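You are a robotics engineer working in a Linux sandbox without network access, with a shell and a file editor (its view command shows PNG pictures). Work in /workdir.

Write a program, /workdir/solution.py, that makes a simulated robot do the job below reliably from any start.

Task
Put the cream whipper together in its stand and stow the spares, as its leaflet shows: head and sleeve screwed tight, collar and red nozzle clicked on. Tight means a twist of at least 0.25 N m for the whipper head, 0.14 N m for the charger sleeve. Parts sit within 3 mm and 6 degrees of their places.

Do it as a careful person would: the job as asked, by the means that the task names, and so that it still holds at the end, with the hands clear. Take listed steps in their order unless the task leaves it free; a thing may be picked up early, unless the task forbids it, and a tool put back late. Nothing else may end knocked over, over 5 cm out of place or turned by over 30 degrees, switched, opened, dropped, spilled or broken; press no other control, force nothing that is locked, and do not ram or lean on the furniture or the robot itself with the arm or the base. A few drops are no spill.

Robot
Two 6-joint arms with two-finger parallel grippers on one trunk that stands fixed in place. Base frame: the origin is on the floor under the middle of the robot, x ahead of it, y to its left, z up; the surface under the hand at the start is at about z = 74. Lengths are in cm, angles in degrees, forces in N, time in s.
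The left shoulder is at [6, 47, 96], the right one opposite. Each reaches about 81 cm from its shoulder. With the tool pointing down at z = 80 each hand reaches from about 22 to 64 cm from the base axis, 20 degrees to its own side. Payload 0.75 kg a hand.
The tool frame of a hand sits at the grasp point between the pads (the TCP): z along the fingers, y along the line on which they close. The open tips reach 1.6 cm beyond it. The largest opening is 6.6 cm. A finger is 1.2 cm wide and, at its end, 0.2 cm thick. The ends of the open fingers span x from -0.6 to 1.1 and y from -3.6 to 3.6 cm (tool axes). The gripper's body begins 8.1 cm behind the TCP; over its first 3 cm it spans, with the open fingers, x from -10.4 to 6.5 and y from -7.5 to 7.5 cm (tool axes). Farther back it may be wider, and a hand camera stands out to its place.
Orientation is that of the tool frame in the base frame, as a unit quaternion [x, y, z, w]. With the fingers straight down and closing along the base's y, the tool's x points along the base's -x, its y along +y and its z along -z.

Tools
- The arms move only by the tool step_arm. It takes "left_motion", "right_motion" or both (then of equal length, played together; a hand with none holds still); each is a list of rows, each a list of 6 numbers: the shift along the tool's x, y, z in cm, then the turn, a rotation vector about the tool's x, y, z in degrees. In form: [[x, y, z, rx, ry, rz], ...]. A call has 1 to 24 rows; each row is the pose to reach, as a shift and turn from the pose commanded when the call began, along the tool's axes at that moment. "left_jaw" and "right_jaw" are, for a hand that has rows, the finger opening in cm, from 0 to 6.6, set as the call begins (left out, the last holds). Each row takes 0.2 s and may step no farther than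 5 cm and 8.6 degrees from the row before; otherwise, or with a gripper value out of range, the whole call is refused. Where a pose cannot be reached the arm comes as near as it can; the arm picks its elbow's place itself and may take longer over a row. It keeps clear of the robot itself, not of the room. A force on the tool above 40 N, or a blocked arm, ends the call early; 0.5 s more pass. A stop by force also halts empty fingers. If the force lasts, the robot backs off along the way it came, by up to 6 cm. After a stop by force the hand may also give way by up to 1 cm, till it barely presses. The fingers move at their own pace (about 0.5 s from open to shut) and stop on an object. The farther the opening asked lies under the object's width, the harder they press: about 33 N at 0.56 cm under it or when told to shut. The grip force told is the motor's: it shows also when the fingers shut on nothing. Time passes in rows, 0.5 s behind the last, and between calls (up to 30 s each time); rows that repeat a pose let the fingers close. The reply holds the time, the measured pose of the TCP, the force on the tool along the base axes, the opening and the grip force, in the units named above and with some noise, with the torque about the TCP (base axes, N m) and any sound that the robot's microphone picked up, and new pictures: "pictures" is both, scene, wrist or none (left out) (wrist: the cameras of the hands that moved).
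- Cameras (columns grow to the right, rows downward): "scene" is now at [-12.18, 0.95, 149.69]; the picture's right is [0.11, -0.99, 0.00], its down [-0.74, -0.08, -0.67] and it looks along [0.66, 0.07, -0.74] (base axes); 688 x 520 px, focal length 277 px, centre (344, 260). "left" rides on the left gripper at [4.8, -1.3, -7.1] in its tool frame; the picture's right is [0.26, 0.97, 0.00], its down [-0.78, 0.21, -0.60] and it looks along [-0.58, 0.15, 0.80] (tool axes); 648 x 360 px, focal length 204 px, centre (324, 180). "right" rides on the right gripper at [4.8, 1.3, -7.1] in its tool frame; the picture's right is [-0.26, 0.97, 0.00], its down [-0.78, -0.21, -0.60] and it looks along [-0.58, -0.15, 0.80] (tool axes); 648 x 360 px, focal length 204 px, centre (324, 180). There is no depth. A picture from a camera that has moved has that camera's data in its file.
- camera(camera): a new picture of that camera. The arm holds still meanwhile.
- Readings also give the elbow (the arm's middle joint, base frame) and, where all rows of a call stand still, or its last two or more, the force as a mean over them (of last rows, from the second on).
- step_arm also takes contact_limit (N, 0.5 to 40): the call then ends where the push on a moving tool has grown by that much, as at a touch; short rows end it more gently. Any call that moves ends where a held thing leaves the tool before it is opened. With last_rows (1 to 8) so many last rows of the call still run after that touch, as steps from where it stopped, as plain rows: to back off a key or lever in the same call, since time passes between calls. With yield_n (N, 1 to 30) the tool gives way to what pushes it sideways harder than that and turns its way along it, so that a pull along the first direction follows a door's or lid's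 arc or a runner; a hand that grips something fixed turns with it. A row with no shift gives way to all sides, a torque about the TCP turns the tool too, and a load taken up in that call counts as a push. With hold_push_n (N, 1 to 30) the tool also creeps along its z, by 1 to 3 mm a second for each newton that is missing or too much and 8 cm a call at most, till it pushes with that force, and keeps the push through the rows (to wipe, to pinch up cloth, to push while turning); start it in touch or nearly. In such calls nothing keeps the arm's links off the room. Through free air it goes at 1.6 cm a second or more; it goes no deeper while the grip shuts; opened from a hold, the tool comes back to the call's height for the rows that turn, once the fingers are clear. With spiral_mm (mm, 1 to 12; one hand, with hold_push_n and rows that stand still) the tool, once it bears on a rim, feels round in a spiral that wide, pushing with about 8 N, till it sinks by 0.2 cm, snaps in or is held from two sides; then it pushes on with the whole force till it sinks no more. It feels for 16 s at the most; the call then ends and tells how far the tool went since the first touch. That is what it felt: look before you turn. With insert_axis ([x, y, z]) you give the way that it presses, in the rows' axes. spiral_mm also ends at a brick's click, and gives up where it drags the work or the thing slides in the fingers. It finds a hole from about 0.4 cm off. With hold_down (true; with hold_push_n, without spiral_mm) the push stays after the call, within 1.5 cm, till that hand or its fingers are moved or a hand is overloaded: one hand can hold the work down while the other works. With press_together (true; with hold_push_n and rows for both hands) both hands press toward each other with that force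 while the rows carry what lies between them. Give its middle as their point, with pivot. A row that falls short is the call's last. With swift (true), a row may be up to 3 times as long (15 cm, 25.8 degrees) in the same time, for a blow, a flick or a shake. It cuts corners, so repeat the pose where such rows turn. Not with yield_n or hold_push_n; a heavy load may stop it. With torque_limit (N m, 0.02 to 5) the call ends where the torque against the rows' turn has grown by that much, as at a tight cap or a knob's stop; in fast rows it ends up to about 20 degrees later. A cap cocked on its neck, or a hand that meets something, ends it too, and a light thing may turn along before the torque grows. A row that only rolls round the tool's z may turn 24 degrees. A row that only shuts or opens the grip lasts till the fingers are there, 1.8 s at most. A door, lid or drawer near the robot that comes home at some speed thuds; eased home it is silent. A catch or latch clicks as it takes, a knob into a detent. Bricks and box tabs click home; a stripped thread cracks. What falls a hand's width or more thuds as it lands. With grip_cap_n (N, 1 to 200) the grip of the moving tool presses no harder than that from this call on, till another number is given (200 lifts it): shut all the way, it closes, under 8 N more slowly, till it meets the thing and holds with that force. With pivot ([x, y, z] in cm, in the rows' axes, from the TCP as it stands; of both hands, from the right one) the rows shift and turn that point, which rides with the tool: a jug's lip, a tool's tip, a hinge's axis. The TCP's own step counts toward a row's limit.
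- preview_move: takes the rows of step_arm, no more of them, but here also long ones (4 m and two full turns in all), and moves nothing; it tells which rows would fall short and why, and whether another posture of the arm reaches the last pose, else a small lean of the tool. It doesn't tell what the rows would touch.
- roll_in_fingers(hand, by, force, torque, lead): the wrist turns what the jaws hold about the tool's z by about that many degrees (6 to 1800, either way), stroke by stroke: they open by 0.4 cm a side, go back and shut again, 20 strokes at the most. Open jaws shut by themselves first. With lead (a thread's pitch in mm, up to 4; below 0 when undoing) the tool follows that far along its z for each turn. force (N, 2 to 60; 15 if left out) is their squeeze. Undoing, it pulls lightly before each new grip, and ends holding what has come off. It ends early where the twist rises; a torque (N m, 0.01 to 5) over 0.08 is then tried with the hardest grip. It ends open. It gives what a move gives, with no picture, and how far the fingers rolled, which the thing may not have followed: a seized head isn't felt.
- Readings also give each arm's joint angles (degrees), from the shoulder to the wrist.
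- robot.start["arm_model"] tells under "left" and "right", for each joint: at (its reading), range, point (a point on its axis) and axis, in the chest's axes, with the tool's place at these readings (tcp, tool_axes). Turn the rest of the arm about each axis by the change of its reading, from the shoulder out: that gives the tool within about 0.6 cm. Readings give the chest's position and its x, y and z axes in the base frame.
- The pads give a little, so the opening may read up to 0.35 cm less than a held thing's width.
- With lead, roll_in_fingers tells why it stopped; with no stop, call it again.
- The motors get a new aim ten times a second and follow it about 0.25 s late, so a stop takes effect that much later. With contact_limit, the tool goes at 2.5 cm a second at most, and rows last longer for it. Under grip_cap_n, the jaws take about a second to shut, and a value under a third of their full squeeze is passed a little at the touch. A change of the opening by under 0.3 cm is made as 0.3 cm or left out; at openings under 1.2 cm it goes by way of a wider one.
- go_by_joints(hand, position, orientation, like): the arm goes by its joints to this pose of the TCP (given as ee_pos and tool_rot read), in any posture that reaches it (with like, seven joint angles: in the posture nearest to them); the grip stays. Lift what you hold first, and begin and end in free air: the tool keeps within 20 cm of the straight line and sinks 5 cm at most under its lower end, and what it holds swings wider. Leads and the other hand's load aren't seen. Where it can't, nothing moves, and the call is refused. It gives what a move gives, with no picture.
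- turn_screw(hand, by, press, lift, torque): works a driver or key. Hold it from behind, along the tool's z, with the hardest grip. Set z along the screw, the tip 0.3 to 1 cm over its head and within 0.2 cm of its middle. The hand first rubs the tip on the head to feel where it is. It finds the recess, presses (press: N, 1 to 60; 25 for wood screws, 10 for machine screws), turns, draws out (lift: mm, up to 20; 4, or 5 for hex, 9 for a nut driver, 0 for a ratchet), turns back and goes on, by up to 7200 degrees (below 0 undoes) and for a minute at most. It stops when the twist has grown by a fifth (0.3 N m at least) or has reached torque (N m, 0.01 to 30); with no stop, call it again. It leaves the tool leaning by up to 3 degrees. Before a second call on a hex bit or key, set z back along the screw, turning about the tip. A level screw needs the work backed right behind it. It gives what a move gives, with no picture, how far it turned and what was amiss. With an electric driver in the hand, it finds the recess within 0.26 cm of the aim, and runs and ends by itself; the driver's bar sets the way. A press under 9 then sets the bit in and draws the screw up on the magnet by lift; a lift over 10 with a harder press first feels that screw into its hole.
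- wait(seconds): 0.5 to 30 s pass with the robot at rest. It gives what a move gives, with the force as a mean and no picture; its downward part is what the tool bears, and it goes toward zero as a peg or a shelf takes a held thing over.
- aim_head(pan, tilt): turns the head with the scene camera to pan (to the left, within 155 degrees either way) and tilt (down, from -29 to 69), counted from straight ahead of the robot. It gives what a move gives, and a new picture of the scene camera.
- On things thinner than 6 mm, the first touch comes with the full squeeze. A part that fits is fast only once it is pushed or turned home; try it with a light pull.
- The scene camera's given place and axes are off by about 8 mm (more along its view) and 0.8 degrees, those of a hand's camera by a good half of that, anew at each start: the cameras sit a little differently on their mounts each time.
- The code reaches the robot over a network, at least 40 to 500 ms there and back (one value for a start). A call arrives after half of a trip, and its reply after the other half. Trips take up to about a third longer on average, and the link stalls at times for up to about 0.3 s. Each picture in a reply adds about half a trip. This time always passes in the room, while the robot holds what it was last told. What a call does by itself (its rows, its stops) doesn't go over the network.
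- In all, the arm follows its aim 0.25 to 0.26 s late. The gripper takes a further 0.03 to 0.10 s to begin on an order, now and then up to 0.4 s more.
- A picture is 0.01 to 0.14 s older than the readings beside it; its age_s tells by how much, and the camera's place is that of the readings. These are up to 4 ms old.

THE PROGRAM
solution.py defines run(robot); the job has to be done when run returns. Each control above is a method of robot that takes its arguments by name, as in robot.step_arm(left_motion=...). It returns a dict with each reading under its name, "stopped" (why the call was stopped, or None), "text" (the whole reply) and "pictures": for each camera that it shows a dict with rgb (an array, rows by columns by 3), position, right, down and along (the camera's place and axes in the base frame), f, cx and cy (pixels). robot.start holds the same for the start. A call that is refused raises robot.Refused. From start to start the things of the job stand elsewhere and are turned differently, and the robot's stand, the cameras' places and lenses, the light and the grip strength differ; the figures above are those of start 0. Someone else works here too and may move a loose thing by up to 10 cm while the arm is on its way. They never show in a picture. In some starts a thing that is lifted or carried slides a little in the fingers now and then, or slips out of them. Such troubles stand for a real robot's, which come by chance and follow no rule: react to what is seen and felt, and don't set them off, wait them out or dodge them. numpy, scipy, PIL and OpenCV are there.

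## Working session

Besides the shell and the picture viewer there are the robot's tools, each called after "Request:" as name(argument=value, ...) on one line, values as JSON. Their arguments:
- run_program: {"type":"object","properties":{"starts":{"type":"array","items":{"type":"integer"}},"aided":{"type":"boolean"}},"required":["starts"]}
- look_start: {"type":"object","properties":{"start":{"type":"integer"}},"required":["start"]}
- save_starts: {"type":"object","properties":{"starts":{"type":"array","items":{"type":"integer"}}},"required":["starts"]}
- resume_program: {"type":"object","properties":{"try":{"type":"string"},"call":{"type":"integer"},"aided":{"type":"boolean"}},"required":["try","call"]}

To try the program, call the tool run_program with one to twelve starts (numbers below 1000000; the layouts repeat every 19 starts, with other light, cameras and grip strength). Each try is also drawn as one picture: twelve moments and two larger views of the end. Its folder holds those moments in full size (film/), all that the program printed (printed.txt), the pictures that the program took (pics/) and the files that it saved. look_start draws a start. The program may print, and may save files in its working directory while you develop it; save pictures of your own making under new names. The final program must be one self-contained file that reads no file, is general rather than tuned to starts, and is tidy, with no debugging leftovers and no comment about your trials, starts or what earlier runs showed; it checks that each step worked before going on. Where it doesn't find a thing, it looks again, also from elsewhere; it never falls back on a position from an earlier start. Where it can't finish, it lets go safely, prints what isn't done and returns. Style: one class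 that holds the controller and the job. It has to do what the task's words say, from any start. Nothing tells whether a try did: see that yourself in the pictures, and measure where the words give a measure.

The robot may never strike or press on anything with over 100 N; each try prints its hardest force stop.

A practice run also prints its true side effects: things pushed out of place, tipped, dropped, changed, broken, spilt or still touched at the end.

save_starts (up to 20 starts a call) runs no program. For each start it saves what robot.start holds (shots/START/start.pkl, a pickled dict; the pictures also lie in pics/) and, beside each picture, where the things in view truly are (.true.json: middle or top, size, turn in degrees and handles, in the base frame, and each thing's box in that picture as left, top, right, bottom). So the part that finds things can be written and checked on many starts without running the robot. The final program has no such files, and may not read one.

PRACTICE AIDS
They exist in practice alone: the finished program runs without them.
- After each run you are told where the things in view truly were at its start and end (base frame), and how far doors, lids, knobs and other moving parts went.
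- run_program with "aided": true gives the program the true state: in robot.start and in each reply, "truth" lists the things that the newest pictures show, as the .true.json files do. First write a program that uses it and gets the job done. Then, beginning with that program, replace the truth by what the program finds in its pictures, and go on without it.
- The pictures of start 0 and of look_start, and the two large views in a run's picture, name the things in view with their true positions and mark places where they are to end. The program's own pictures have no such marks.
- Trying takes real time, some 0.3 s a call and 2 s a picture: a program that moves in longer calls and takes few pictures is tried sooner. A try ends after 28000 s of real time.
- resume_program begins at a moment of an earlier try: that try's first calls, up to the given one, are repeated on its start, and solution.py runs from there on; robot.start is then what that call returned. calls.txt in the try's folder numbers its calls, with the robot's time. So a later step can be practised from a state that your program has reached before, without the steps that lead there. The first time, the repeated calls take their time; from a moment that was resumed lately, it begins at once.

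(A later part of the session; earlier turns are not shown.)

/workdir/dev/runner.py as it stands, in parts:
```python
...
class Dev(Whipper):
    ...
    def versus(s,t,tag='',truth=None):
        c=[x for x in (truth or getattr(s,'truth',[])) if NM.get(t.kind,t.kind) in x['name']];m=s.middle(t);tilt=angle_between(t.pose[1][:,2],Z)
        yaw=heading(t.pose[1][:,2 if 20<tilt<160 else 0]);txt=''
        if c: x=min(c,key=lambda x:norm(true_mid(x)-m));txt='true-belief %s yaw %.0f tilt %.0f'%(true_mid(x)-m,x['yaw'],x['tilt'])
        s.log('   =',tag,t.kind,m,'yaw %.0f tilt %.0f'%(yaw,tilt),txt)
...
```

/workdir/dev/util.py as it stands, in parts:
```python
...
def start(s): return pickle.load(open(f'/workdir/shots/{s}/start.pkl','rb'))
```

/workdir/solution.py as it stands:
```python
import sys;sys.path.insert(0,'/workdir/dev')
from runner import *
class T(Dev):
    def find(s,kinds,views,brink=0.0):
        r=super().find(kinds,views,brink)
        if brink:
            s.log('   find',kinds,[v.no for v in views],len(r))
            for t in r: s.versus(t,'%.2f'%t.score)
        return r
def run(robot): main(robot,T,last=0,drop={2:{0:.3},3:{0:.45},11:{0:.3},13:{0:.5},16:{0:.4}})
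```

Request:
run_program(starts=[131,2,3,11,13,16], aided=true)

```text
start 131: the program ran to its end; ended at 718 s after 292 calls; force stops 0; side effects: none; picture: runs/056_start131/film.png
truly, at the start (base frame, cm): whipper stand middle [49.8, 15.9, 76.3], turned -77.0 degrees; whipper flask middle [47.9, 36.9, 79.7], turned 177.0 degrees; neck seal middle [36.1, 23.4, 74.5], turned -7.0 degrees; white nozzle middle [31.4, -19.4, 75.1], turned -46.0 degrees; blue nozzle middle [37.7, 6.2, 75.1], turned -55.0 degrees; cream charger middle [65.0, -14.3, 77.2], turned 92.0 degrees; cream charger middle [37.6, -2.2, 77.2], turned -168.0 degrees; cream charger middle [41.5, -3.9, 77.2], turned -113.0 degrees; cream charger middle [28.8, 13.5, 77.2], turned 173.0 degrees; whipper head middle [33.0, 43.7, 76.6], turned 87.0 degrees; valve collar middle [71.2, 39.8, 75.0], turned 44.0 degrees; red nozzle middle [48.9, -2.5, 74.8], turned -143.0 degrees; charger sleeve middle [62.4, -21.9, 75.5], turned -45.0 degrees; cacao liqueur bottle middle [44.0, -26.0, 82.0], turned -90.0 degrees; charger block middle [44.0, -12.0, 76.0], turned -90.0 degrees; blue curacao bottle middle [44.0, -34.5, 82.0], turned -90.0 degrees
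truly, at the end (base frame, cm): whipper stand middle [49.8, 15.9, 76.3], turned -77.0 degrees; whipper flask middle [48.5, 22.2, 81.1], turned -142.0 degrees; neck seal middle [36.1, 23.4, 74.5], turned -7.0 degrees; valve pin middle [55.7, 0.2, 74.8], turned -6.0 degrees; white nozzle middle [31.4, -19.4, 75.1], turned -46.0 degrees; blue nozzle middle [37.7, 6.2, 75.1], turned -55.0 degrees; cream charger middle [65.0, -14.3, 77.2], turned 92.0 degrees; cream charger middle [37.6, -2.2, 77.2], turned -168.0 degrees; cream charger middle [41.5, -3.9, 77.2], turned -113.0 degrees; cream charger middle [28.8, 13.5, 77.2], turned 173.0 degrees; whipper head middle [33.0, 43.7, 76.6], turned 87.0 degrees; valve collar middle [71.2, 39.8, 75.0], turned 44.0 degrees; red nozzle middle [48.9, -2.5, 74.8], turned -143.0 degrees; charger sleeve middle [62.4, -21.9, 75.5], turned -45.0 degrees; brass jigger middle [34.0, -34.5, 77.7], turned -90.0 degrees; blue curacao bottle middle [44.0, -34.5, 82.0], turned -90.0 degrees

start 2: the program ran to its end; ended at 343 s after 153 calls; force stops 0; side effects: none; picture: runs/056_start2/film.png
truly, at the start (base frame, cm): whipper stand middle [47.6, 2.2, 76.3], turned -91.0 degrees; whipper flask middle [43.6, 18.4, 79.7], turned 176.0 degrees; neck seal middle [31.8, 11.8, 74.5], turned 49.0 degrees; valve pin middle [37.5, -16.5, 74.8], turned -154.0 degrees; white nozzle middle [44.1, -33.9, 75.1], turned 94.0 degrees; blue nozzle middle [45.5, -17.3, 75.1], turned -20.0 degrees; cream charger middle [34.4, -9.8, 77.2], turned 21.0 degrees; cream charger middle [30.0, -15.6, 77.2], turned 41.0 degrees; cream charger middle [29.0, -2.6, 77.2], turned 144.0 degrees; cream charger middle [37.2, -33.0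, 77.2], turned 159.0 degrees; whipper head middle [52.5, 29.5, 76.6], turned 139.0 degrees; valve collar middle [44.1, 29.4, 75.0], turned -165.0 degrees; red nozzle middle [25.8, 24.2, 74.8], turned -109.0 degrees; charger sleeve middle [36.9, -1.6, 75.5], turned 160.0 degrees; charger block middle [39.0, -27.0, 76.0], turned -90.0 degrees; cacao liqueur bottle middle [39.0, -41.0, 82.0], turned -90.0 degrees
truly, at the end (base frame, cm): whipper stand middle [47.6, 2.2, 76.3], turned -91.0 degrees; whipper flask middle [47.6, 8.7, 81.1], turned 79.0 degrees; neck seal middle [31.8, 11.8, 74.5], turned 49.0 degrees; valve pin middle [37.5, -16.5, 74.8], turned -154.0 degrees; white nozzle middle [44.1, -33.9, 75.1], turned 94.0 degrees; blue nozzle middle [45.5, -17.3, 75.1], turned -20.0 degrees; cream charger middle [34.4, -9.8, 77.2], turned 21.0 degrees; cream charger middle [30.0, -15.6, 77.2], turned 41.0 degrees; cream charger middle [29.0, -2.6, 77.2], turned 144.0 degrees; cream charger middle [37.2, -33.0, 77.2], turned 159.0 degrees; whipper head middle [52.5, 29.5, 76.6], turned 139.0 degrees; valve collar middle [49.5, 37.3, 74.9], turned 160.0 degrees; red nozzle middle [25.8, 24.2, 74.8], turned -109.0 degrees; charger sleeve middle [36.9, -1.6, 75.5], turned 160.0 degrees; blue curacao bottle middle [39.0, -49.5, 82.0], turned -90.0 degrees; cacao liqueur bottle middle [39.0, -41.0, 82.0], turned -90.0 degrees
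Trouble: dev drop.

start 3: the program ran to its end; ended at 420 s after 175 calls; force stops 0; side effects: none; picture: runs/056_start3/film.png
truly, at the start (base frame, cm): whipper stand middle [40.0, 3.0, 76.3], turned -91.0 degrees; whipper flask middle [46.4, 25.8, 79.7], turned 112.0 degrees; neck seal middle [28.8, 13.5, 74.5], turned -163.0 degrees; valve pin middle [54.3, -17.5, 74.8], turned -56.0 degrees; white nozzle middle [28.2, 30.0, 75.1], turned -81.0 degrees; blue nozzle middle [48.8, 32.5, 75.1], turned -121.0 degrees; cream charger middle [25.1, -10.5, 77.2], turned 44.0 degrees; cream charger middle [29.1, 21.2, 77.2], turned -27.0 degrees; cream charger middle [32.0, -8.9, 77.2], turned 79.0 degrees; cream charger middle [41.4, 18.9, 77.2], turned 25.0 degrees; whipper head middle [29.2, 39.3, 76.6], turned 26.0 degrees; valve collar middle [29.5, 2.5, 75.0], turned 144.0 degrees; red nozzle middle [28.3, -2.2, 74.8], turned -2.0 degrees; charger sleeve middle [37.8, 26.4, 75.5], turned 81.0 degrees; cacao liqueur bottle middle [39.0, -31.0, 82.0], turned -90.0 degrees; charger block middle [39.0, -17.0, 76.0], turned -90.0 degrees
truly, at the end (base frame, cm): whipper stand middle [40.0, 3.0, 76.3], turned -91.0 degrees; whipper flask middle [40.2, 9.5, 81.1], turned 116.0 degrees; neck seal middle [28.8, 13.5, 74.5], turned -163.0 degrees; white nozzle middle [28.2, 30.0, 75.1], turned -81.0 degrees; blue nozzle middle [48.8, 32.5, 75.1], turned -121.0 degrees; cream charger middle [25.1, -10.5, 77.2], turned 44.0 degrees; cream charger middle [29.1, 21.2, 77.2], turned -27.0 degrees; cream charger middle [32.0, -8.9, 77.2], turned 79.0 degrees; cream charger middle [37.3, 18.9, 74.9], turned 90.0 degrees; whipper head middle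 [29.2, 39.3, 76.6], turned 26.0 degrees; valve collar middle [29.5, 2.5, 75.0], turned 144.0 degrees; red nozzle middle [28.3, -2.2, 74.8], turned -2.0 degrees; charger sleeve middle [37.8, 26.4, 75.5], turned 81.0 degrees; blue curacao bottle middle [39.0, -39.5, 82.0], turned -90.0 degrees; brass jigger middle [29.0, -39.5, 77.7], turned -90.0 degrees; cacao liqueur bottle middle [39.0, -31.0, 82.0], turned -90.0 degrees
Trouble: dev drop.

start 11: the program ran to its end; ended at 436 s after 202 calls; force stops 0; side effects: none; picture: runs/056_start11/film.png
truly, at the start (base frame, cm): whipper stand middle [52.2, 14.7, 76.3], turned -89.0 degrees; whipper flask middle [39.7, 9.7, 79.7], turned -128.0 degrees; neck seal middle [34.7, 25.4, 74.5], turned 36.0 degrees; valve pin middle [49.4, 0.4, 74.8], turned 86.0 degrees; white nozzle middle [32.8, 5.5, 75.1], turned 143.0 degrees; blue nozzle middle [43.4, 29.1, 75.1], turned -43.0 degrees; cream charger middle [62.1, -23.7, 77.2], turned 127.0 degrees; cream charger middle [58.2, -14.2, 77.2], turned 83.0 degrees; cream charger middle [52.3, -6.0, 77.2], turned 32.0 degrees; cream charger middle [54.1, -18.1, 77.2], turned -91.0 degrees; whipper head middle [33.7, 39.2, 76.6], turned 97.0 degrees; valve collar middle [43.6, 46.5, 75.0], turned -88.0 degrees; red nozzle middle [39.9, 18.7, 74.8], turned 158.0 degrees; charger sleeve middle [39.3, 0.5, 75.5], turned -150.0 degrees; cacao liqueur bottle middle [44.0, -26.0, 82.0], turned -90.0 degrees; charger block middle [44.0, -12.0, 76.0], turned -90.0 degrees
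truly, at the end (base frame, cm): whipper stand middle [52.3, 14.7, 76.3], turned -89.0 degrees; whipper flask middle [52.2, 21.1, 81.1], turned 121.0 degrees; neck seal middle [34.0, 26.2, 74.5], turned 21.0 degrees; valve pin middle [49.4, 0.4, 74.8], turned 86.0 degrees; white nozzle middle [32.8, 5.5, 75.1], turned 143.0 degrees; blue nozzle middle [43.4, 29.1, 75.1], turned -43.0 degrees; cream charger middle [62.1, -23.7, 77.2], turned 127.0 degrees; cream charger middle [58.2, -14.2, 77.2], turned 83.0 degrees; cream charger middle [52.3, -6.0, 77.2], turned 32.0 degrees; cream charger middle [54.1, -18.1, 77.2], turned -91.0 degrees; whipper head middle [33.7, 39.2, 76.6], turned 97.0 degrees; valve collar middle [43.6, 46.5, 75.0], turned -88.0 degrees; red nozzle middle [32.7, 22.9, 74.8], turned -79.0 degrees; charger sleeve middle [39.3, 0.5, 75.5], turned -150.0 degrees; brass jigger middle [34.0, -34.5, 77.7], turned -90.0 degrees; blue curacao bottle middle [44.0, -34.5, 82.0], turned -90.0 degrees
Trouble: the flask isn't where it was.
Trouble: dev drop.

start 13: the program ran to its end; ended at 514 s after 198 calls; force stops 0; side effects: none; picture: runs/056_start13/film.png
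truly, at the start (base frame, cm): whipper stand middle [51.6, 3.1, 76.3], turned -86.0 degrees; whipper flask middle [31.6, 26.3, 79.7], turned 15.0 degrees; neck seal middle [39.8, 19.6, 74.5], turned -98.0 degrees; valve pin middle [49.2, -30.2, 74.8], turned -54.0 degrees; white nozzle middle [40.9, -5.6, 75.1], turned -119.0 degrees; blue nozzle middle [34.8, 37.8, 75.1], turned -94.0 degrees; cream charger middle [42.1, 0.1, 77.2], turned -70.0 degrees; cream charger middle [28.3, -9.1, 77.2], turned 119.0 degrees; cream charger middle [32.5, -1.7, 77.2], turned -114.0 degrees; cream charger middle [44.8, -29.3, 77.2], turned 36.0 degrees; whipper head middle [50.7, 22.2, 76.6], turned 9.0 degrees; valve collar middle [39.2, 34.5, 75.0], turned -128.0 degrees; red nozzle middle [40.4, 9.8, 74.8], turned -94.0 degrees; charger sleeve middle [56.6, -15.3, 75.5], turned -23.0 degrees; cacao liqueur bottle middle [44.0, -36.0, 82.0], turned -90.0 degrees; white rum bottle middle [53.0, -36.0, 82.0], turned -90.0 degrees
truly, at the end (base frame, cm): whipper stand middle [51.6, 3.1, 76.3], turned -86.0 degrees; whipper flask middle [51.1, 9.6, 81.1], turned 68.0 degrees; neck seal middle [41.7, 19.7, 74.5], turned -126.0 degrees; valve pin middle [49.2, -30.2, 74.8], turned -54.0 degrees; white nozzle middle [40.9, -5.6, 75.1], turned -119.0 degrees; blue nozzle middle [34.8, 37.8, 75.1], turned -94.0 degrees; cream charger middle [42.1, 0.1, 77.2], turned -70.0 degrees; cream charger middle [28.3, -9.1, 77.2], turned 119.0 degrees; cream charger middle [32.5, -1.7, 77.2], turned -114.0 degrees; cream charger middle [44.8, -29.3, 77.2], turned 36.0 degrees; whipper head middle [50.7, 22.2, 76.6], turned 9.0 degrees; valve collar middle [39.2, 34.5, 75.0], turned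 -128.0 degrees; red nozzle middle [42.8, -13.9, 74.8], turned 42.0 degrees; charger sleeve middle [56.6, -15.3, 75.5], turned -23.0 degrees; brass jigger middle [34.0, -44.5, 77.7], turned -90.0 degrees; blue curacao bottle middle [44.0, -44.5, 82.0], turned -90.0 degrees
Trouble: dev drop.

start 16: the program ran to its end; ended at 938 s after 339 calls; force stops 0; side effects: none; picture: runs/056_start16/film.png
truly, at the start (base frame, cm): whipper stand middle [50.8, 1.6, 76.3], turned -92.0 degrees; whipper flask middle [40.2, 20.2, 79.7], turned 108.0 degrees; neck seal middle [58.2, 36.8, 74.5], turned -37.0 degrees; valve pin middle [38.2, 1.8, 74.8], turned -161.0 degrees; white nozzle middle [29.8, -19.5, 75.1], turned 109.0 degrees; blue nozzle middle [40.3, 7.7, 75.1], turned -125.0 degrees; cream charger middle [29.5, -3.6, 77.2], turned -118.0 degrees; cream charger middle [52.3, -28.3, 77.2], turned 6.0 degrees; cream charger middle [51.6, -14.8, 77.2], turned 176.0 degrees; cream charger middle [34.5, 5.7, 77.2], turned 113.0 degrees; whipper head middle [40.3, 30.9, 76.6], turned -95.0 degrees; valve collar middle [32.7, 23.2, 75.0], turned -164.0 degrees; red nozzle middle [30.6, 27.4, 74.8], turned 83.0 degrees; charger sleeve middle [32.0, 11.5, 75.5], turned -21.0 degrees; charger block middle [44.0, -22.0, 76.0], turned -90.0 degrees; cacao liqueur bottle middle [44.0, -36.0, 82.0], turned -90.0 degrees
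truly, at the end (base frame, cm): whipper stand middle [50.8, 1.6, 76.3], turned -92.0 degrees; whipper flask middle [51.0, 8.0, 81.1], turned -2.0 degrees; neck seal middle [58.2, 36.8, 74.5], turned -37.0 degrees; valve pin middle [38.2, 1.8, 74.8], turned -161.0 degrees; white nozzle middle [29.8, -19.5, 75.1], turned 109.0 degrees; blue nozzle middle [40.3, 7.7, 75.1], turned -125.0 degrees; cream charger middle [29.5, -3.6, 77.2], turned -118.0 degrees; cream charger middle [52.3, -28.3, 77.2], turned 6.0 degrees; cream charger middle [51.6, -14.8, 77.2], turned 176.0 degrees; cream charger middle [34.5, 5.7, 77.2], turned 113.0 degrees; whipper head middle [40.3, 30.9, 76.6], turned -95.0 degrees; valve collar middle [34.2, 29.9, 75.0], turned -97.0 degrees; red nozzle middle [30.8, 29.2, 74.8], turned 107.0 degrees; brass jigger middle [34.0, -44.5, 77.7], turned -90.0 degrees; blue curacao bottle middle [44.0, -44.5, 82.0], turned -90.0 degrees; cacao liqueur bottle middle [44.0, -36.0, 82.0], turned -90.0 degrees
Trouble: dev drop.
```

```bash
cd /workdir && cp dev/final_054.py solution.py; for s in 131 2 3 11 13 16; do echo == $s; sed -n '/CHECKPOINT 0/,$p' runs/056_start$s/dbg.txt | sed 's/  */ /g; s/true-belief/t-b/; s/\[ /[/g' | cut -c1-150 | grep "search\|find\|DROP\|TROUBLE\|= 0\.\|PEEK\|inspected flask\|pick"; done; echo; head -70 runs/056_start131/dbg.txt | sed 's/  */ /g; s/true-belief/t-b/; s/\[ /[/g' | cut -c1-150
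```

```text
== 131
 85 208 search collar
 93 230 find ['collar'] [87, 89, 91, 93] 0
 103 254 find ['collar'] [95, 98, 100, 103] 0
 112 279 find ['collar'] [106, 108, 110, 112] 1
 112 279 = 0.22 collar [46.44 12.08 76.36] yaw -83 tilt 90 t-b [24.76 27.72 -1.36] yaw 44 tilt 90
 131 327 find ['collar'] [124, 126, 129, 131] 0
 139 345 find ['collar'] [133, 135, 137, 139] 0
 148 369 find ['collar'] [142, 144, 146, 148] 0
 159 398 find ['collar'] [151, 154, 156, 159] 1
 159 398 = 0.18 collar [46.63 8.58 76.41] yaw 108 tilt 90 t-b [24.57 31.22 -1.41] yaw 44 tilt 90
 178 447 find ['collar'] [171, 174, 176, 178] 1
 178 447 = 0.19 collar [47.46 4.61 76.35] yaw -70 tilt 90 t-b [23.74 35.19 -1.35] yaw 44 tilt 90
 198 497 find ['collar'] [190, 193, 195, 198] 0
 207 517 find ['collar'] [200, 202, 205, 207] 0
 217 542 find ['collar'] [210, 213, 215, 217] 0
 226 564 find ['collar'] [220, 222, 224, 226] 0
 236 590 find ['collar'] [229, 231, 234, 236] 0
 247 619 find ['collar'] [238, 240, 243, 247] 0
 256 642 find ['collar'] [249, 252, 254, 256] 1
 256 642 = 0.28 collar [70.99 40.02 75.01] yaw 24 tilt 90 t-b [0.21 -0.22 -0.01] yaw 44 tilt 90
 264 659 = inspected flask [47.62 36.96 79.77] yaw 0 tilt 0 t-b [0.28 -0.06 -0.07] yaw 177 tilt 0
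 268 668 pick cost 1.2 left tilt 10 spin 260 stop None
 290 709 = PEEK flask [48.22 22.34 81.02] yaw 0 tilt 0 t-b [0.28 -0.14 0.08] yaw -142 tilt 0
 290 709 = PEEK stand [49.68 16.01 76.17] yaw -77 tilt 0 t-b [0.12 -0.11 0.13] yaw -77 tilt 0
== 2
 79 187 = inspected flask [44.01 18.51 79.71] yaw 0 tilt 0 t-b [-0.41 -0.11 -0.01] yaw 176 tilt 0
 84 197 pick cost 1.2 left tilt 20 spin 260 stop None
 94 220 DEV DROP flask [45.07 16.31 80.42]
 98 226 = PEEK flask [45.25 15.99 86.16] yaw 16 tilt 4 t-b [-2.95 11.51 -9.16] yaw -168 tilt 90
 98 226 TROUBLE dev drop
 98 226 search flask
 108 248 find ['flask'] [101, 103, 106, 108] 1
 108 248 = 0.43 flask [42.56 27.69 76.98] yaw 102 tilt 90 t-b [-0.26 -0.19 0.02] yaw -168 tilt 90
 112 258 = inspected flask [42.61 27.60 76.97] yaw 102 tilt 90 t-b [-0.31 -0.10 0.03] yaw -168 tilt 90
 116 266 = inspected flask [42.61 27.60 76.96] yaw 102 tilt 90 t-b [-0.31 -0.10 0.04] yaw -168 tilt 90
 129 293 pick cost 2.5 left tilt 50 spin 350 stop None
 151 336 = PEEK flask [48.06 8.90 81.04] yaw 0 tilt 0 t-b [-0.46 -0.20 0.06] yaw 79 tilt 0
 151 336 = PEEK stand [48.01 2.40 76.19] yaw -90 tilt 0 t-b [-0.41 -0.20 0.11] yaw -91 tilt 0
== 3
 73 182 = inspected flask [46.89 25.33 79.86] yaw -0 tilt 0 t-b [-0.49 0.47 -0.16] yaw 112 tilt 0
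 77 191 pick cost 1.2 left tilt 20 spin 40 stop None
 87 219 DEV DROP flask [41.45 19.87 92.21]
 91 224 = PEEK flask [42.56 19.40 97.83] yaw -56 tilt 12 t-b [9.84 1.00 -20.83] yaw -166 tilt 90
 91 224 TROUBLE dev drop
 91 224 search flask
 101 247 find ['flask'] [94, 96, 98, 101] 1
 101 247 = 0.50 flask [52.83 20.00 77.07] yaw 104 tilt 90 t-b [-0.43 0.40 -0.07] yaw -166 tilt 90
 105 258 = inspected flask [52.84 19.94 77.09] yaw 103 tilt 90 t-b [-0.44 0.46 -0.09] yaw -166 tilt 90
 109 267 = inspected flask [52.88 19.90 77.06] yaw 103 tilt 90 t-b [-0.48 0.50 -0.06] yaw -166 tilt 90
 132 321 search charger
 141 342 find ['charger'] [134, 137, 139, 141] 1
 141 342 = 0.53 charger [37.72 18.49 74.93] yaw -180 tilt 90 t-b [-0.42 0.41 -0.03] yaw 90 tilt 90
 149 359 = inspected flask [52.91 20.04 77.06] yaw 104 tilt 90 t-b [-0.51 0.36 -0.06] yaw -166 tilt 90
 153 368 pick cost 2.0 left tilt 50 spin 0 stop None
 174 413 = PEEK flask [40.51 8.84 81.01] yaw 0 tilt 0 t-b [-0.31 0.66 0.09] yaw 116 tilt 0
 174 413 = PEEK stand [40.36 2.34 76.16] yaw -91 tilt 0 t-b [-0.36 0.66 0.14] yaw -91 tilt 0
== 11
 77 175 TROUBLE the flask isn't where it was
 98 217 search flask
 107 236 find ['flask'] [100, 102, 105, 107] 1
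 107 236 = 0.55 flask [26.58 10.91 79.94] yaw 0 tilt 0 t-b [0.32 -0.11 -0.24] yaw -141 tilt 0
 111 245 = inspected flask [26.61 10.93 79.93] yaw -0 tilt 0 t-b [0.29 -0.13 -0.23] yaw -141 tilt 0
 115 250 = inspected flask [26.60 10.94 79.95] yaw -0 tilt 0 t-b [0.30 -0.14 -0.25] yaw -141 tilt 0
 119 259 pick cost 1.2 left tilt 20 spin 210 stop None
 127 275 DEV DROP flask [34.88 12.46 81.11]
 131 280 = PEEK flask [34.87 12.28 86.86] yaw 24 tilt 2 t-b [5.73 9.42 -9.86] yaw 134 tilt 90
 131 280 TROUBLE dev drop
 131 280 search flask
 142 304 find ['flask'] [134, 137, 140, 142] 1
 142 304 = 0.39 flask [40.20 21.85 77.07] yaw 44 tilt 90 t-b [0.40 -0.15 -0.07] yaw 134 tilt 90
 146 314 = inspected flask [40.22 21.88 77.08] yaw 44 tilt 90 t-b [0.38 -0.18 -0.08] yaw 134 tilt 90
 150 321 = inspected flask [40.21 21.86 77.07] yaw 44 tilt 90 t-b [0.39 -0.16 -0.07] yaw 134 tilt 90
 159 342 search red nozzle
 168 362 find ['red nozzle'] [161, 164, 166, 168] 1
 168 362 = 0.33 red nozzle [32.36 22.62 74.84] yaw -120 tilt 105 t-b [0.38 0.10 -0.08] yaw -79 tilt 105
 176 377 = inspected flask [40.23 21.85 77.09] yaw 44 tilt 90 t-b [0.37 -0.15 -0.09] yaw 134 tilt 90
 180 385 pick cost 1.7 left tilt 60 spin 0 stop None
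 200 429 = PEEK flask [51.81 21.42 81.08] yaw 0 tilt 0 t-b [0.39 -0.32 0.02] yaw 121 tilt 0
 200 429 = PEEK stand [51.93 14.92 76.23] yaw -89 tilt 0 t-b [0.37 -0.22 0.07] yaw -89 tilt 0
== 13
 77 201 = inspected flask [32.45 25.88 79.89] yaw -0 tilt 0 t-b [-0.85 0.42 -0.19] yaw 15 tilt 0
 81 212 pick cost 1.2 left tilt 20 spin 60 stop None
 90 237 DEV DROP flask [40.77 15.97 83.35]
 94 244 = PEEK flask [41.65 16.11 89.03] yaw -49 tilt 9 t-b [-2.85 -7.81 -12.03] yaw -19 tilt 90
 94 244 TROUBLE dev drop
 94 244 search flask
 104 266 find ['flask'] [97, 100, 102, 104] 1
 104 266 = 0.50 flask [39.31 7.66 77.07] yaw -110 tilt 90 t-b [-0.51 0.64 -0.07] yaw -19 tilt 90
 108 278 = inspected flask [39.34 7.79 77.09] yaw -110 tilt 90 t-b [-0.54 0.51 -0.09] yaw -19 tilt 90
 112 286 = inspected flask [39.39 7.70 77.04] yaw -110 tilt 90 t-b [-0.59 0.60 -0.04] yaw -19 tilt 90
 125 320 search seal
 134 343 find ['seal'] [127, 129, 131, 134] 1
 134 343 = 0.83 seal [42.49 19.11 74.58] yaw 0 tilt 0 t-b [-0.79 0.59 -0.08] yaw -126 tilt 0
 138 352 search red nozzle
 148 379 find ['red nozzle'] [140, 142, 145, 148] 0
 157 403 find ['red nozzle'] [150, 152, 155, 157] 1
 157 403 = 0.53 red nozzle [42.79 -14.63 74.77] yaw -172 tilt 105 t-b [0.14 0.85 -0.02] yaw 42 tilt 105
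 167 435 = inspected flask [39.31 7.82 77.10] yaw -110 tilt 90 t-b [-0.51 0.48 -0.10] yaw -19 tilt 90
 171 445 pick cost 2.4 left tilt 80 spin 0 stop None
 196 505 = PEEK flask [51.73 8.96 81.24] yaw 0 tilt 0 t-b [-0.63 0.64 -0.14] yaw 68 tilt 0
 196 505 = PEEK stand [52.04 2.47 76.39] yaw -87 tilt 0 t-b [-0.44 0.63 -0.09] yaw -86 tilt 0
== 16
 73 194 = inspected flask [40.14 20.12 79.74] yaw -0 tilt 0 t-b [0.06 0.08 -0.04] yaw 108 tilt 0
 77 204 pick cost 1.2 left tilt 20 spin 40 stop None
 85 225 DEV DROP flask [43.79 15.33 81.87]
 89 231 = PEEK flask [44.32 15.33 87.59] yaw -29 tilt 5 t-b [-9.32 9.47 -10.59] yaw -101 tilt 90
 89 231 TROUBLE dev drop
 89 231 search flask
 98 254 find ['flask'] [92, 94, 96, 98] 1
 98 254 = 0.46 flask [35.02 24.80 76.96] yaw 169 tilt 90 t-b [-0.02 0.00 0.04] yaw -101 tilt 90
 102 265 = inspected flask [35.11 24.72 76.96] yaw 169 tilt 90 t-b [-0.11 0.08 0.04] yaw -101 tilt 90
 106 273 = inspected flask [35.09 24.71 76.97] yaw 169 tilt 90 t-b [-0.09 0.09 0.03] yaw -101 tilt 90
 138 359 search sleeve
 147 382 find ['sleeve'] [140, 142, 145, 147] 0
 156 405 find ['sleeve'] [149, 151, 154, 156] 0
 165 430 find ['sleeve'] [159, 161, 163, 165] 0
 175 459 find ['sleeve'] [168, 170, 173, 175] 0
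 184 482 find ['sleeve'] [177, 179, 181, 184] 0
 195 513 find ['sleeve'] [188, 191, 193, 195] 0
 206 546 find ['sleeve'] [199, 202, 204, 206] 0
 215 573 find ['sleeve'] [209, 211, 213, 215] 0
 226 609 find ['sleeve'] [219, 222, 224, 226] 0
 236 641 find ['sleeve'] [230, 232, 234, 236] 0
 247 673 find ['sleeve'] [240, 243, 245, 247] 0
 257 702 find ['sleeve'] [249, 252, 255, 257] 0
 266 730 find ['sleeve'] [260, 262, 264, 266] 0
 275 755 find ['sleeve'] [268, 270, 272, 275] 0
 285 788 find ['sleeve'] [278, 281, 283, 285] 0
 294 816 find ['sleeve'] [288, 290, 292, 294] 0
 304 845 find ['sleeve'] [296, 298, 301, 304] 0
 309 862 = inspected flask [35.03 24.76 76.99] yaw 169 tilt 90 t-b [-0.03 0.04 0.01] yaw -101 tilt 90
 314 875 pick cost 2.4 left tilt -50 spin 180 stop None
 338 932 = PEEK flask [51.04 7.99 81.09] yaw 0 tilt 0 t-b [-0.04 0.01 0.01] yaw -2 tilt 0
 338 932 = PEEK stand [50.84 1.49 76.24] yaw -92 tilt 0 t-b [-0.04 0.11 0.06] yaw -92 tilt 0

 85 208 = 0.00 leaflet [67.54 14.47 87.57] yaw -180 tilt 60 t-b [2.06 -0.17 -0.27] yaw -90 tilt 0
 85 208 = 0.00 leaflet [67.45 -55.84 87.60] yaw -180 tilt 60 t-b [2.15 70.14 -0.30] yaw -90 tilt 0
 85 208 = 0.45 block [43.87 -11.95 76.01] yaw 0 tilt 0 t-b [0.13 -0.05 -0.01] yaw -90 tilt 0
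 85 208 = 0.41 stand [49.73 15.99 76.29] yaw -77 tilt 0 t-b [0.07 -0.09 0.01] yaw -77 tilt 0
 85 208 = 0.51 brown bottle [43.86 -25.94 82.14] yaw 0 tilt 0 t-b [0.14 -0.06 -0.14] yaw -90 tilt 0
 85 208 = 0.48 yellow bottle [52.91 -34.41 82.09] yaw -0 tilt 0 t-b [0.09 -0.09 -0.09] yaw -90 tilt 0
 85 208 = 0.40 blue bottle [43.90 -34.44 82.14] yaw 0 tilt 0 t-b [0.10 -0.06 -0.14] yaw -90 tilt 0
 85 208 = 0.63 jigger [33.86 -34.47 77.80] yaw 0 tilt 0 t-b [0.14 -0.03 -0.10] yaw -90 tilt 0
 85 208 = 0.55 flask [47.65 36.98 79.75] yaw 0 tilt 0 t-b [0.25 -0.08 -0.05] yaw 177 tilt 0
 85 208 = 0.54 head [33.60 43.73 76.56] yaw 87 tilt 0 t-b [0.33 -0.08 0.04] yaw 87 tilt 0
 85 208 = 0.71 seal [35.88 23.36 74.55] yaw 0 tilt 0 t-b [0.22 0.04 -0.05] yaw -7 tilt 0
 85 208 = 0.52 red nozzle [48.63 -2.57 74.77] yaw -143 tilt 105 t-b [0.12 -0.04 -0.02] yaw -143 tilt 105
 85 208 = 0.59 blue nozzle [37.52 6.22 75.26] yaw -0 tilt 0 t-b [0.18 -0.02 0.02] yaw -55 tilt 0
 85 208 = 0.29 clear bottle [52.90 -25.92 82.14] yaw -0 tilt 0 t-b [0.10 -0.08 -0.14] yaw -90 tilt 0
 85 208 = 0.57 sleeve [62.33 -21.81 75.65] yaw 136 tilt 90 t-b [0.07 -0.09 -0.15] yaw -45 tilt 90
 85 208 = 0.61 charger [28.59 13.55 77.24] yaw -0 tilt 0 t-b [0.21 -0.05 -0.04] yaw 173 tilt 0
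 85 208 = 0.58 charger [37.48 -2.17 77.30] yaw -0 tilt 0 t-b [0.12 -0.03 -0.10] yaw -168 tilt 0
 85 208 = 0.57 charger [64.85 -14.22 77.35] yaw -0 tilt 0 t-b [0.15 -0.08 -0.15] yaw 92 tilt 0
 85 208 = 0.55 charger [41.31 -3.80 77.29] yaw -0 tilt 0 t-b [0.19 -0.10 -0.09] yaw -113 tilt 0
 85 208 = 0.40 pin [55.55 0.29 74.84] yaw -0 tilt 0 t-b [0.15 -0.09 -0.04] yaw -6 tilt 0
 85 208 = 0.30 white nozzle [49.31 -46.50 74.92] yaw 86 tilt 105 t-b [-17.91 27.10 0.37] yaw -46 tilt 0
 85 208 CHECKPOINT 0 cpu 132 mem 532
 85 208 search collar
 93 230 find ['collar'] [87, 89, 91, 93] 0
 103 254 find ['collar'] [95, 98, 100, 103] 0
 112 279 find ['collar'] [106, 108, 110, 112] 1
 112 279 = 0.22 collar [46.44 12.08 76.36] yaw -83 tilt 90 t-b [24.76 27.72 -1.36] yaw 44 tilt 90
 131 327 find ['collar'] [124, 126, 129, 131] 0
 139 345 find ['collar'] [133, 135, 137, 139] 0
 148 369 find ['collar'] [142, 144, 146, 148] 0
 159 398 find ['collar'] [151, 154, 156, 159] 1
 159 398 = 0.18 collar [46.63 8.58 76.41] yaw 108 tilt 90 t-b [24.57 31.22 -1.41] yaw 44 tilt 90
 178 447 find ['collar'] [171, 174, 176, 178] 1
 178 447 = 0.19 collar [47.46 4.61 76.35] yaw -70 tilt 90 t-b [23.74 35.19 -1.35] yaw 44 tilt 90
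 198 497 find ['collar'] [190, 193, 195, 198] 0
 207 517 find ['collar'] [200, 202, 205, 207] 0
 217 542 find ['collar'] [210, 213, 215, 217] 0
 226 564 find ['collar'] [220, 222, 224, 226] 0
 236 590 find ['collar'] [229, 231, 234, 236] 0
 247 619 find ['collar'] [238, 240, 243, 247] 0
 256 642 find ['collar'] [249, 252, 254, 256] 1
 256 642 = 0.28 collar [70.99 40.02 75.01] yaw 24 tilt 90 t-b [0.21 -0.22 -0.01] yaw 44 tilt 90
 260 650 = inspected collar [71.01 39.99 75.07] yaw 24 tilt 90 t-b [0.19 -0.19 -0.07] yaw 44 tilt 90
 264 659 = inspected flask [47.62 36.96 79.77] yaw 0 tilt 0 t-b [0.28 -0.06 -0.07] yaw 177 tilt 0
 264 659 plan flask flask -> cost 1.2 left tilt 10 spin 260 stop None
 264 659 inspect_seat left flask
 268 668 = refit True moved [-0.04 0.02 -0.10] stand [49.69 16.01 76.20] yaw -77 tilt 0 t-b [0.11 -0.11 0.10] yaw -77 tilt 0
 268 668 pick cost 1.2 left tilt 10 spin 260 stop None
 271 672 = refit True moved [0.01 0.03 0.04] flask [47.63 37.00 79.82] yaw 0 tilt 0 t-b [0.27 -0.10 -0.12] yaw 177 tilt 0
 275 681 shut left flask . 6.00 -> None F [0.4, -0.4, 0.4] jaw 5.9
 276 683 insert left flask .
 278 686 = held flask [48.21 22.33 85.36] yaw 40 tilt 0 t-b [0.29 -0.13 -0.06] yaw -143 tilt 1
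 278 686 slid? flask [0.56, 0.56, 0.56] False
 278 686 = refit True moved [-0.01 -0.00 -0.03] stand [49.68 16.01 76.17] yaw -77 tilt 0 t-b [0.12 -0.11 0.13] yaw -77 tilt 0
 280 691 lower left . 40.00 0.80 3 -> [-0.07 0.02 0.56] F [1.5, -1.2, 1.4] jaw 5.9
 281 693 lower left . 40.00 0 4 -> [0.11 -0.08 0.19] F [-0.7, 0.1, 6.3] jaw 5.9
 284 698 is_home flask flask
 289 709 home 0.70 of 0.58 [0.07 -0.07 0.10]
 289 709 is_home flask flask -> True
 290 709 = PEEK flask [48.22 22.34 81.02] yaw 0 tilt 0 t-b [0.28 -0.14 0.08] yaw -142 tilt 0
 290 709 = PEEK stand [49.68 16.01 76.17] yaw -77 tilt 0 t-b [0.12 -0.11 0.13] yaw -77 tilt 0
 290 709 recover
 292 718 CHECKPOINT end cpu 149 mem 532
```

```bash
cd /workdir; cat > solution.py <<'EOF'
def run(robot):
    print([l for l in robot.start['text'].split('\n') if 'stop' in l])
EOF
```

```text
(no output)
```

Request:
resume_program(try="055_start156", call=358)

```text
start 156: the program ran to its end; ended at 802 s after 0 calls; force stops 0; side effects: none; picture: runs/057_start156/film.png
truly, at the start (base frame, cm): whipper stand middle [49.2, 5.5, 76.3], turned 109.0 degrees; whipper flask middle [55.5, 36.2, 79.7], turned -87.0 degrees; neck seal middle [43.1, 23.5, 74.5], turned 8.0 degrees; valve pin middle [52.7, -21.6, 74.8], turned 139.0 degrees; white nozzle middle [31.1, -24.1, 75.1], turned -63.0 degrees; blue nozzle middle [53.4, 30.2, 75.1], turned 75.0 degrees; cream charger middle [53.0, -10.6, 77.2], turned 77.0 degrees; cream charger middle [34.9, -11.9, 77.2], turned -142.0 degrees; cream charger middle [48.0, -24.0, 77.2], turned -151.0 degrees; cream charger middle [60.4, -26.5, 77.2], turned 73.0 degrees; whipper head middle [33.0, 34.1, 76.6], turned -132.0 degrees; valve collar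 middle [55.7, 23.7, 75.0], turned -146.0 degrees; red nozzle middle [48.5, 22.6, 74.8], turned -167.0 degrees; charger sleeve middle [33.3, 11.5, 75.5], turned -112.0 degrees; cacao liqueur bottle middle [44.0, -31.0, 82.0], turned -90.0 degrees; charger block middle [44.0, -17.0, 76.0], turned -90.0 degrees
truly, at the end (base frame, cm): whipper stand middle [49.2, 5.5, 76.3], turned 109.0 degrees; whipper flask middle [51.3, -0.7, 81.1], turned -117.0 degrees; neck seal middle [51.3, -0.6, 86.6], turned 95.0 degrees; valve pin middle [52.7, -21.6, 74.8], turned 139.0 degrees; white nozzle middle [31.1, -24.1, 75.1], turned -63.0 degrees; blue nozzle middle [53.4, 30.2, 75.1], turned 75.0 degrees; cream charger middle [53.0, -10.6, 77.2], turned 77.0 degrees; cream charger middle [34.9, -11.9, 77.2], turned -142.0 degrees; cream charger middle [48.0, -24.0, 77.2], turned -151.0 degrees; cream charger middle [60.4, -26.5, 77.2], turned 73.0 degrees; whipper head middle [51.7, 0.1, 88.2], turned -27.0 degrees; valve collar middle [55.7, 23.7, 75.0], turned -146.0 degrees; red nozzle middle [48.5, 22.6, 74.8], turned -167.0 degrees; charger sleeve middle [33.3, 11.5, 75.5], turned -112.0 degrees; whipper leaflet middle [70.1, 2.9, 87.3], turned -90.0 degrees; charger block middle [44.0, -17.0, 76.0], turned -90.0 degrees
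[]
```

Request:
resume_program(try="055_start156", call=373)

```text
start 156: the program ran to its end; ended at 828 s after 0 calls; force stops 2, the hardest at 40 N; side effects: none; picture: runs/058_start156/film.png
truly, at the start (base frame, cm): whipper stand middle [49.2, 5.5, 76.3], turned 109.0 degrees; whipper flask middle [55.5, 36.2, 79.7], turned -87.0 degrees; neck seal middle [43.1, 23.5, 74.5], turned 8.0 degrees; valve pin middle [52.7, -21.6, 74.8], turned 139.0 degrees; white nozzle middle [31.1, -24.1, 75.1], turned -63.0 degrees; blue nozzle middle [53.4, 30.2, 75.1], turned 75.0 degrees; cream charger middle [53.0, -10.6, 77.2], turned 77.0 degrees; cream charger middle [34.9, -11.9, 77.2], turned -142.0 degrees; cream charger middle [48.0, -24.0, 77.2], turned -151.0 degrees; cream charger middle [60.4, -26.5, 77.2], turned 73.0 degrees; whipper head middle [33.0, 34.1, 76.6], turned -132.0 degrees; valve collar middle [55.7, 23.7, 75.0], turned -146.0 degrees; red nozzle middle [48.5, 22.6, 74.8], turned -167.0 degrees; charger sleeve middle [33.3, 11.5, 75.5], turned -112.0 degrees; cacao liqueur bottle middle [44.0, -31.0, 82.0], turned -90.0 degrees; charger block middle [44.0, -17.0, 76.0], turned -90.0 degrees
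truly, at the end (base frame, cm): whipper stand middle [49.2, 5.5, 76.3], turned 109.0 degrees; whipper flask middle [51.3, -0.6, 81.1], turned -144.0 degrees; white nozzle middle [31.1, -24.1, 75.1], turned -63.0 degrees; blue nozzle middle [53.4, 30.2, 75.1], turned 75.0 degrees; cream charger middle [53.0, -10.6, 77.2], turned 77.0 degrees; cream charger middle [34.9, -11.9, 77.2], turned -142.0 degrees; cream charger middle [48.0, -24.0, 77.2], turned -151.0 degrees; cream charger middle [60.4, -26.5, 77.2], turned 73.0 degrees; whipper head middle [52.1, -0.1, 88.2], turned -56.0 degrees; valve collar middle [55.7, 23.7, 75.0], turned -146.0 degrees; red nozzle middle [48.5, 22.6, 74.8], turned -167.0 degrees; charger sleeve middle [33.3, 11.5, 75.5], turned -112.0 degrees; whipper leaflet middle [70.1, 2.9, 87.3], turned -90.0 degrees; charger block middle [44.0, -17.0, 76.0], turned -90.0 degrees; white rum bottle middle [53.0, -31.0, 82.0], turned -90.0 degrees; cacao liqueur bottle middle [44.0, -31.0, 82.0], turned -90.0 degrees
['stops so far: 2, the hardest at 40 N']
```

Request:
resume_program(try="055_start142", call=331)

```text
start 142: the program ran to its end; ended at 771 s after 0 calls; force stops 1, the hardest at 43 N; side effects: none; picture: runs/059_start142/film.png
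truly, at the start (base frame, cm): whipper stand middle [43.5, 4.2, 76.3], turned 83.0 degrees; whipper flask middle [32.9, 24.0, 79.7], turned -89.0 degrees; neck seal middle [40.9, 22.3, 74.5], turned -103.0 degrees; valve pin middle [40.2, -21.5, 74.8], turned -117.0 degrees; white nozzle middle [26.3, -4.4, 75.1], turned -163.0 degrees; blue nozzle middle [25.9, 18.4, 75.1], turned 157.0 degrees; cream charger middle [32.9, 15.7, 77.2], turned 147.0 degrees; cream charger middle [33.0, -28.3, 77.2], turned -100.0 degrees; cream charger middle [63.5, -23.3, 77.2], turned 24.0 degrees; cream charger middle [27.7, 4.2, 77.2], turned 114.0 degrees; whipper head middle [41.2, 42.1, 76.6], turned -5.0 degrees; valve collar middle [46.1, 30.4, 75.0], turned 15.0 degrees; red nozzle middle [47.2, 20.4, 74.8], turned -115.0 degrees; charger sleeve middle [51.3, -24.8, 75.5], turned -171.0 degrees; charger block middle [43.6, -15.3, 76.0], turned -85.0 degrees; whipper leaflet middle [65.2, 10.8, 87.3], turned -90.0 degrees
truly, at the end (base frame, cm): whipper stand middle [43.5, 4.2, 76.3], turned 83.0 degrees; whipper flask middle [42.6, -2.3, 81.1], turned -68.0 degrees; neck seal middle [42.7, -2.3, 86.6], turned 88.0 degrees; white nozzle middle [26.3, -4.4, 75.1], turned -163.0 degrees; blue nozzle middle [25.9, 18.4, 75.1], turned 157.0 degrees; cream charger middle [32.9, 15.7, 77.2], turned 147.0 degrees; cream charger middle [33.0, -28.3, 77.2], turned -100.0 degrees; cream charger middle [63.5, -23.3, 77.2], turned 24.0 degrees; cream charger middle [27.7, 4.2, 77.2], turned 114.0 degrees; whipper head middle [42.5, -1.4, 88.2], turned 12.0 degrees; valve collar middle [46.1, 30.4, 75.0], turned 15.0 degrees; red nozzle middle [47.2, 20.4, 74.8], turned -115.0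 degrees; charger sleeve middle [51.3, -24.8, 75.5], turned -171.0 degrees; charger block middle [43.6, -15.3, 76.0], turned -85.0 degrees; cacao liqueur bottle middle [39.0, -31.0, 82.0], turned -90.0 degrees; white rum bottle middle [48.0, -31.0, 82.0], turned -90.0 degrees
['stops so far: 1, the hardest at 43 N']
```

Request:
resume_program(try="055_start142", call=343)

```text
start 142: the program ran to its end; ended at 794 s after 0 calls; force stops 0; side effects: none; picture: runs/060_start142/film.png
truly, at the start (base frame, cm): whipper stand middle [43.5, 4.2, 76.3], turned 83.0 degrees; whipper flask middle [32.9, 24.0, 79.7], turned -89.0 degrees; neck seal middle [40.9, 22.3, 74.5], turned -103.0 degrees; valve pin middle [40.2, -21.5, 74.8], turned -117.0 degrees; white nozzle middle [26.3, -4.4, 75.1], turned -163.0 degrees; blue nozzle middle [25.9, 18.4, 75.1], turned 157.0 degrees; cream charger middle [32.9, 15.7, 77.2], turned 147.0 degrees; cream charger middle [33.0, -28.3, 77.2], turned -100.0 degrees; cream charger middle [63.5, -23.3, 77.2], turned 24.0 degrees; cream charger middle [27.7, 4.2, 77.2], turned 114.0 degrees; whipper head middle [41.2, 42.1, 76.6], turned -5.0 degrees; valve collar middle [46.1, 30.4, 75.0], turned 15.0 degrees; red nozzle middle [47.2, 20.4, 74.8], turned -115.0 degrees; charger sleeve middle [51.3, -24.8, 75.5], turned -171.0 degrees; charger block middle [43.6, -15.3, 76.0], turned -85.0 degrees; whipper leaflet middle [65.2, 10.8, 87.3], turned -90.0 degrees
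truly, at the end (base frame, cm): whipper stand middle [43.5, 4.2, 76.3], turned 83.0 degrees; whipper flask middle [42.7, -2.3, 81.1], turned -77.0 degrees; white nozzle middle [26.3, -4.4, 75.1], turned -163.0 degrees; blue nozzle middle [25.9, 18.4, 75.1], turned 157.0 degrees; cream charger middle [32.9, 15.7, 77.2], turned 147.0 degrees; cream charger middle [33.0, -28.3, 77.2], turned -100.0 degrees; cream charger middle [63.5, -23.3, 77.2], turned 24.0 degrees; cream charger middle [27.7, 4.2, 77.2], turned 114.0 degrees; whipper head middle [42.6, -1.4, 88.2], turned 3.0 degrees; valve collar middle [46.1, 30.4, 75.0], turned 15.0 degrees; red nozzle middle [47.2, 20.4, 74.8], turned -115.0 degrees; charger sleeve middle [51.3, -24.8, 75.5], turned -171.0 degrees; charger block middle [43.6, -15.3, 76.0], turned -85.0 degrees; whipper leaflet middle [65.2, 10.8, 87.3], turned -90.0 degrees; cacao liqueur bottle middle [39.0, -31.0, 82.0], turned -90.0 degrees; white rum bottle middle [48.0, -31.0, 82.0], turned -90.0 degrees
['stops so far: 1, the hardest at 43 N']
```

Request:
resume_program(try="054_start137", call=374)

```text
start 137: the program ran to its end; ended at 832 s after 0 calls; force stops 0; side effects: none; picture: runs/061_start137/film.png
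truly, at the start (base frame, cm): whipper stand middle [49.2, 5.5, 76.3], turned 109.0 degrees; whipper flask middle [55.6, 36.1, 79.7], turned -87.0 degrees; neck seal middle [43.1, 23.5, 74.5], turned 8.0 degrees; valve pin middle [52.7, -21.6, 74.8], turned 139.0 degrees; white nozzle middle [31.1, -24.1, 75.1], turned -63.0 degrees; blue nozzle middle [53.4, 30.1, 75.1], turned 75.0 degrees; cream charger middle [53.0, -10.6, 77.2], turned 77.0 degrees; cream charger middle [34.8, -11.9, 77.2], turned -142.0 degrees; cream charger middle [48.0, -24.0, 77.2], turned -151.0 degrees; cream charger middle [60.4, -26.6, 77.2], turned 73.0 degrees; whipper head middle [33.0, 34.0, 76.6], turned -132.0 degrees; valve collar middle [55.7, 23.6, 75.0], turned -146.0 degrees; red nozzle middle [48.5, 22.6, 74.8], turned -167.0 degrees; charger sleeve middle [33.3, 11.5, 75.5], turned -112.0 degrees; charger block middle [44.0, -17.0, 76.0], turned -90.0 degrees; cacao liqueur bottle middle [44.0, -31.0, 82.0], turned -90.0 degrees
truly, at the end (base frame, cm): whipper stand middle [49.2, 5.5, 76.3], turned 109.0 degrees; whipper flask middle [51.3, -0.7, 81.1], turned -120.0 degrees; neck seal middle [51.3, -0.7, 86.6], turned 95.0 degrees; white nozzle middle [31.1, -24.1, 75.1], turned -63.0 degrees; blue nozzle middle [53.4, 30.1, 75.1], turned 75.0 degrees; cream charger middle [53.0, -10.6, 77.2], turned 77.0 degrees; cream charger middle [34.8, -11.9, 77.2], turned -142.0 degrees; cream charger middle [48.0, -24.0, 77.2], turned -151.0 degrees; cream charger middle [60.4, -26.6, 77.2], turned 73.0 degrees; whipper head middle [51.8, 0.0, 88.2], turned -34.0 degrees; valve collar middle [55.7, 23.6, 75.0], turned -146.0 degrees; red nozzle middle [48.5, 22.6, 74.8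], turned -167.0 degrees; charger sleeve middle [33.3, 11.5, 75.5], turned -112.0 degrees; whipper leaflet middle [70.1, 2.8, 87.3], turned -90.0 degrees; charger block middle [44.0, -17.0, 76.0], turned -90.0 degrees; white rum bottle middle [53.0, -31.0, 82.0], turned -90.0 degrees
[]
```

Request:
resume_program(try="054_start137", call=384)

```text
start 137: the program ran to its end; ended at 851 s after 0 calls; force stops 1, the hardest at 40 N; side effects: none; picture: runs/062_start137/film.png
truly, at the start (base frame, cm): whipper stand middle [49.2, 5.5, 76.3], turned 109.0 degrees; whipper flask middle [55.6, 36.1, 79.7], turned -87.0 degrees; neck seal middle [43.1, 23.5, 74.5], turned 8.0 degrees; valve pin middle [52.7, -21.6, 74.8], turned 139.0 degrees; white nozzle middle [31.1, -24.1, 75.1], turned -63.0 degrees; blue nozzle middle [53.4, 30.1, 75.1], turned 75.0 degrees; cream charger middle [53.0, -10.6, 77.2], turned 77.0 degrees; cream charger middle [34.8, -11.9, 77.2], turned -142.0 degrees; cream charger middle [48.0, -24.0, 77.2], turned -151.0 degrees; cream charger middle [60.4, -26.6, 77.2], turned 73.0 degrees; whipper head middle [33.0, 34.0, 76.6], turned -132.0 degrees; valve collar middle [55.7, 23.6, 75.0], turned -146.0 degrees; red nozzle middle [48.5, 22.6, 74.8], turned -167.0 degrees; charger sleeve middle [33.3, 11.5, 75.5], turned -112.0 degrees; charger block middle [44.0, -17.0, 76.0], turned -90.0 degrees; cacao liqueur bottle middle [44.0, -31.0, 82.0], turned -90.0 degrees
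truly, at the end (base frame, cm): whipper stand middle [49.2, 5.5, 76.3], turned 109.0 degrees; whipper flask middle [51.4, -0.6, 81.1], turned -138.0 degrees; white nozzle middle [31.1, -24.1, 75.1], turned -63.0 degrees; blue nozzle middle [53.4, 30.1, 75.1], turned 75.0 degrees; cream charger middle [53.0, -10.6, 77.2], turned 77.0 degrees; cream charger middle [34.8, -11.9, 77.2], turned -142.0 degrees; cream charger middle [48.0, -24.0, 77.2], turned -151.0 degrees; cream charger middle [60.4, -26.6, 77.2], turned 73.0 degrees; whipper head middle [52.1, -0.1, 88.2], turned -53.0 degrees; valve collar middle [55.7, 23.6, 75.0], turned -146.0 degrees; red nozzle middle [48.5, 22.6, 74.8], turned -167.0 degrees; charger sleeve middle [33.3, 11.5, 75.5], turned -112.0 degrees; whipper leaflet middle [70.1, 2.8, 87.3], turned -90.0 degrees; charger block middle [44.0, -17.0, 76.0], turned -90.0 degrees; white rum bottle middle [53.0, -31.0, 82.0], turned -90.0 degrees; cacao liqueur bottle middle [44.0, -31.0, 82.0], turned -90.0 degrees
['stops so far: 1, the hardest at 40 N']
```

```bash
cd /workdir && cp dev/final_054.py solution.py && md5sum solution.py runs/054_start137/solution.py runs/055_start132/solution.py && grep -n "open(\|pickle\|truth\|sys\.\|^import\|^from\|print(" solution.py; grep -n -i "#.*\(start [0-9]\|trial\|layout\|earlier run\)" solution.py
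```

```text
2828ea83bc5354299d30a27d978704c9  solution.py
2828ea83bc5354299d30a27d978704c9  runs/054_start137/solution.py
2828ea83bc5354299d30a27d978704c9  runs/055_start132/solution.py
6:from contextlib import suppress
7:from itertools import product
8:from types import SimpleNamespace as Record
10:import cv2
11:import numpy as np
12:from scipy.spatial.transform import Rotation
1861:                print(f"Trouble: {trouble}.")
1879:            print(f"Stopping, because {reason}. Not done: {undone}.")
```

```bash
cd /workdir && echo $(grep camera runs/055_start142/calls.txt | awk '$1>70 && $1<330{print $1}'); cat > solution.py <<'EOF'
def run(robot):
    print([l for l in robot.start['text'].split('\n') if 'stop' in l or 'ee_pos' in l or 'opening' in l or 'heard' in l or 'tool' in l and 'left the' in l])
EOF
```

```text
71 73 75 77 81 88 97 100 102 104 106 109 113 118 127 130 145 148 163 166 168 170 172 174 177 186 188 191 194 196 198 200 202 204 206 209 215 224 227 325 328
```

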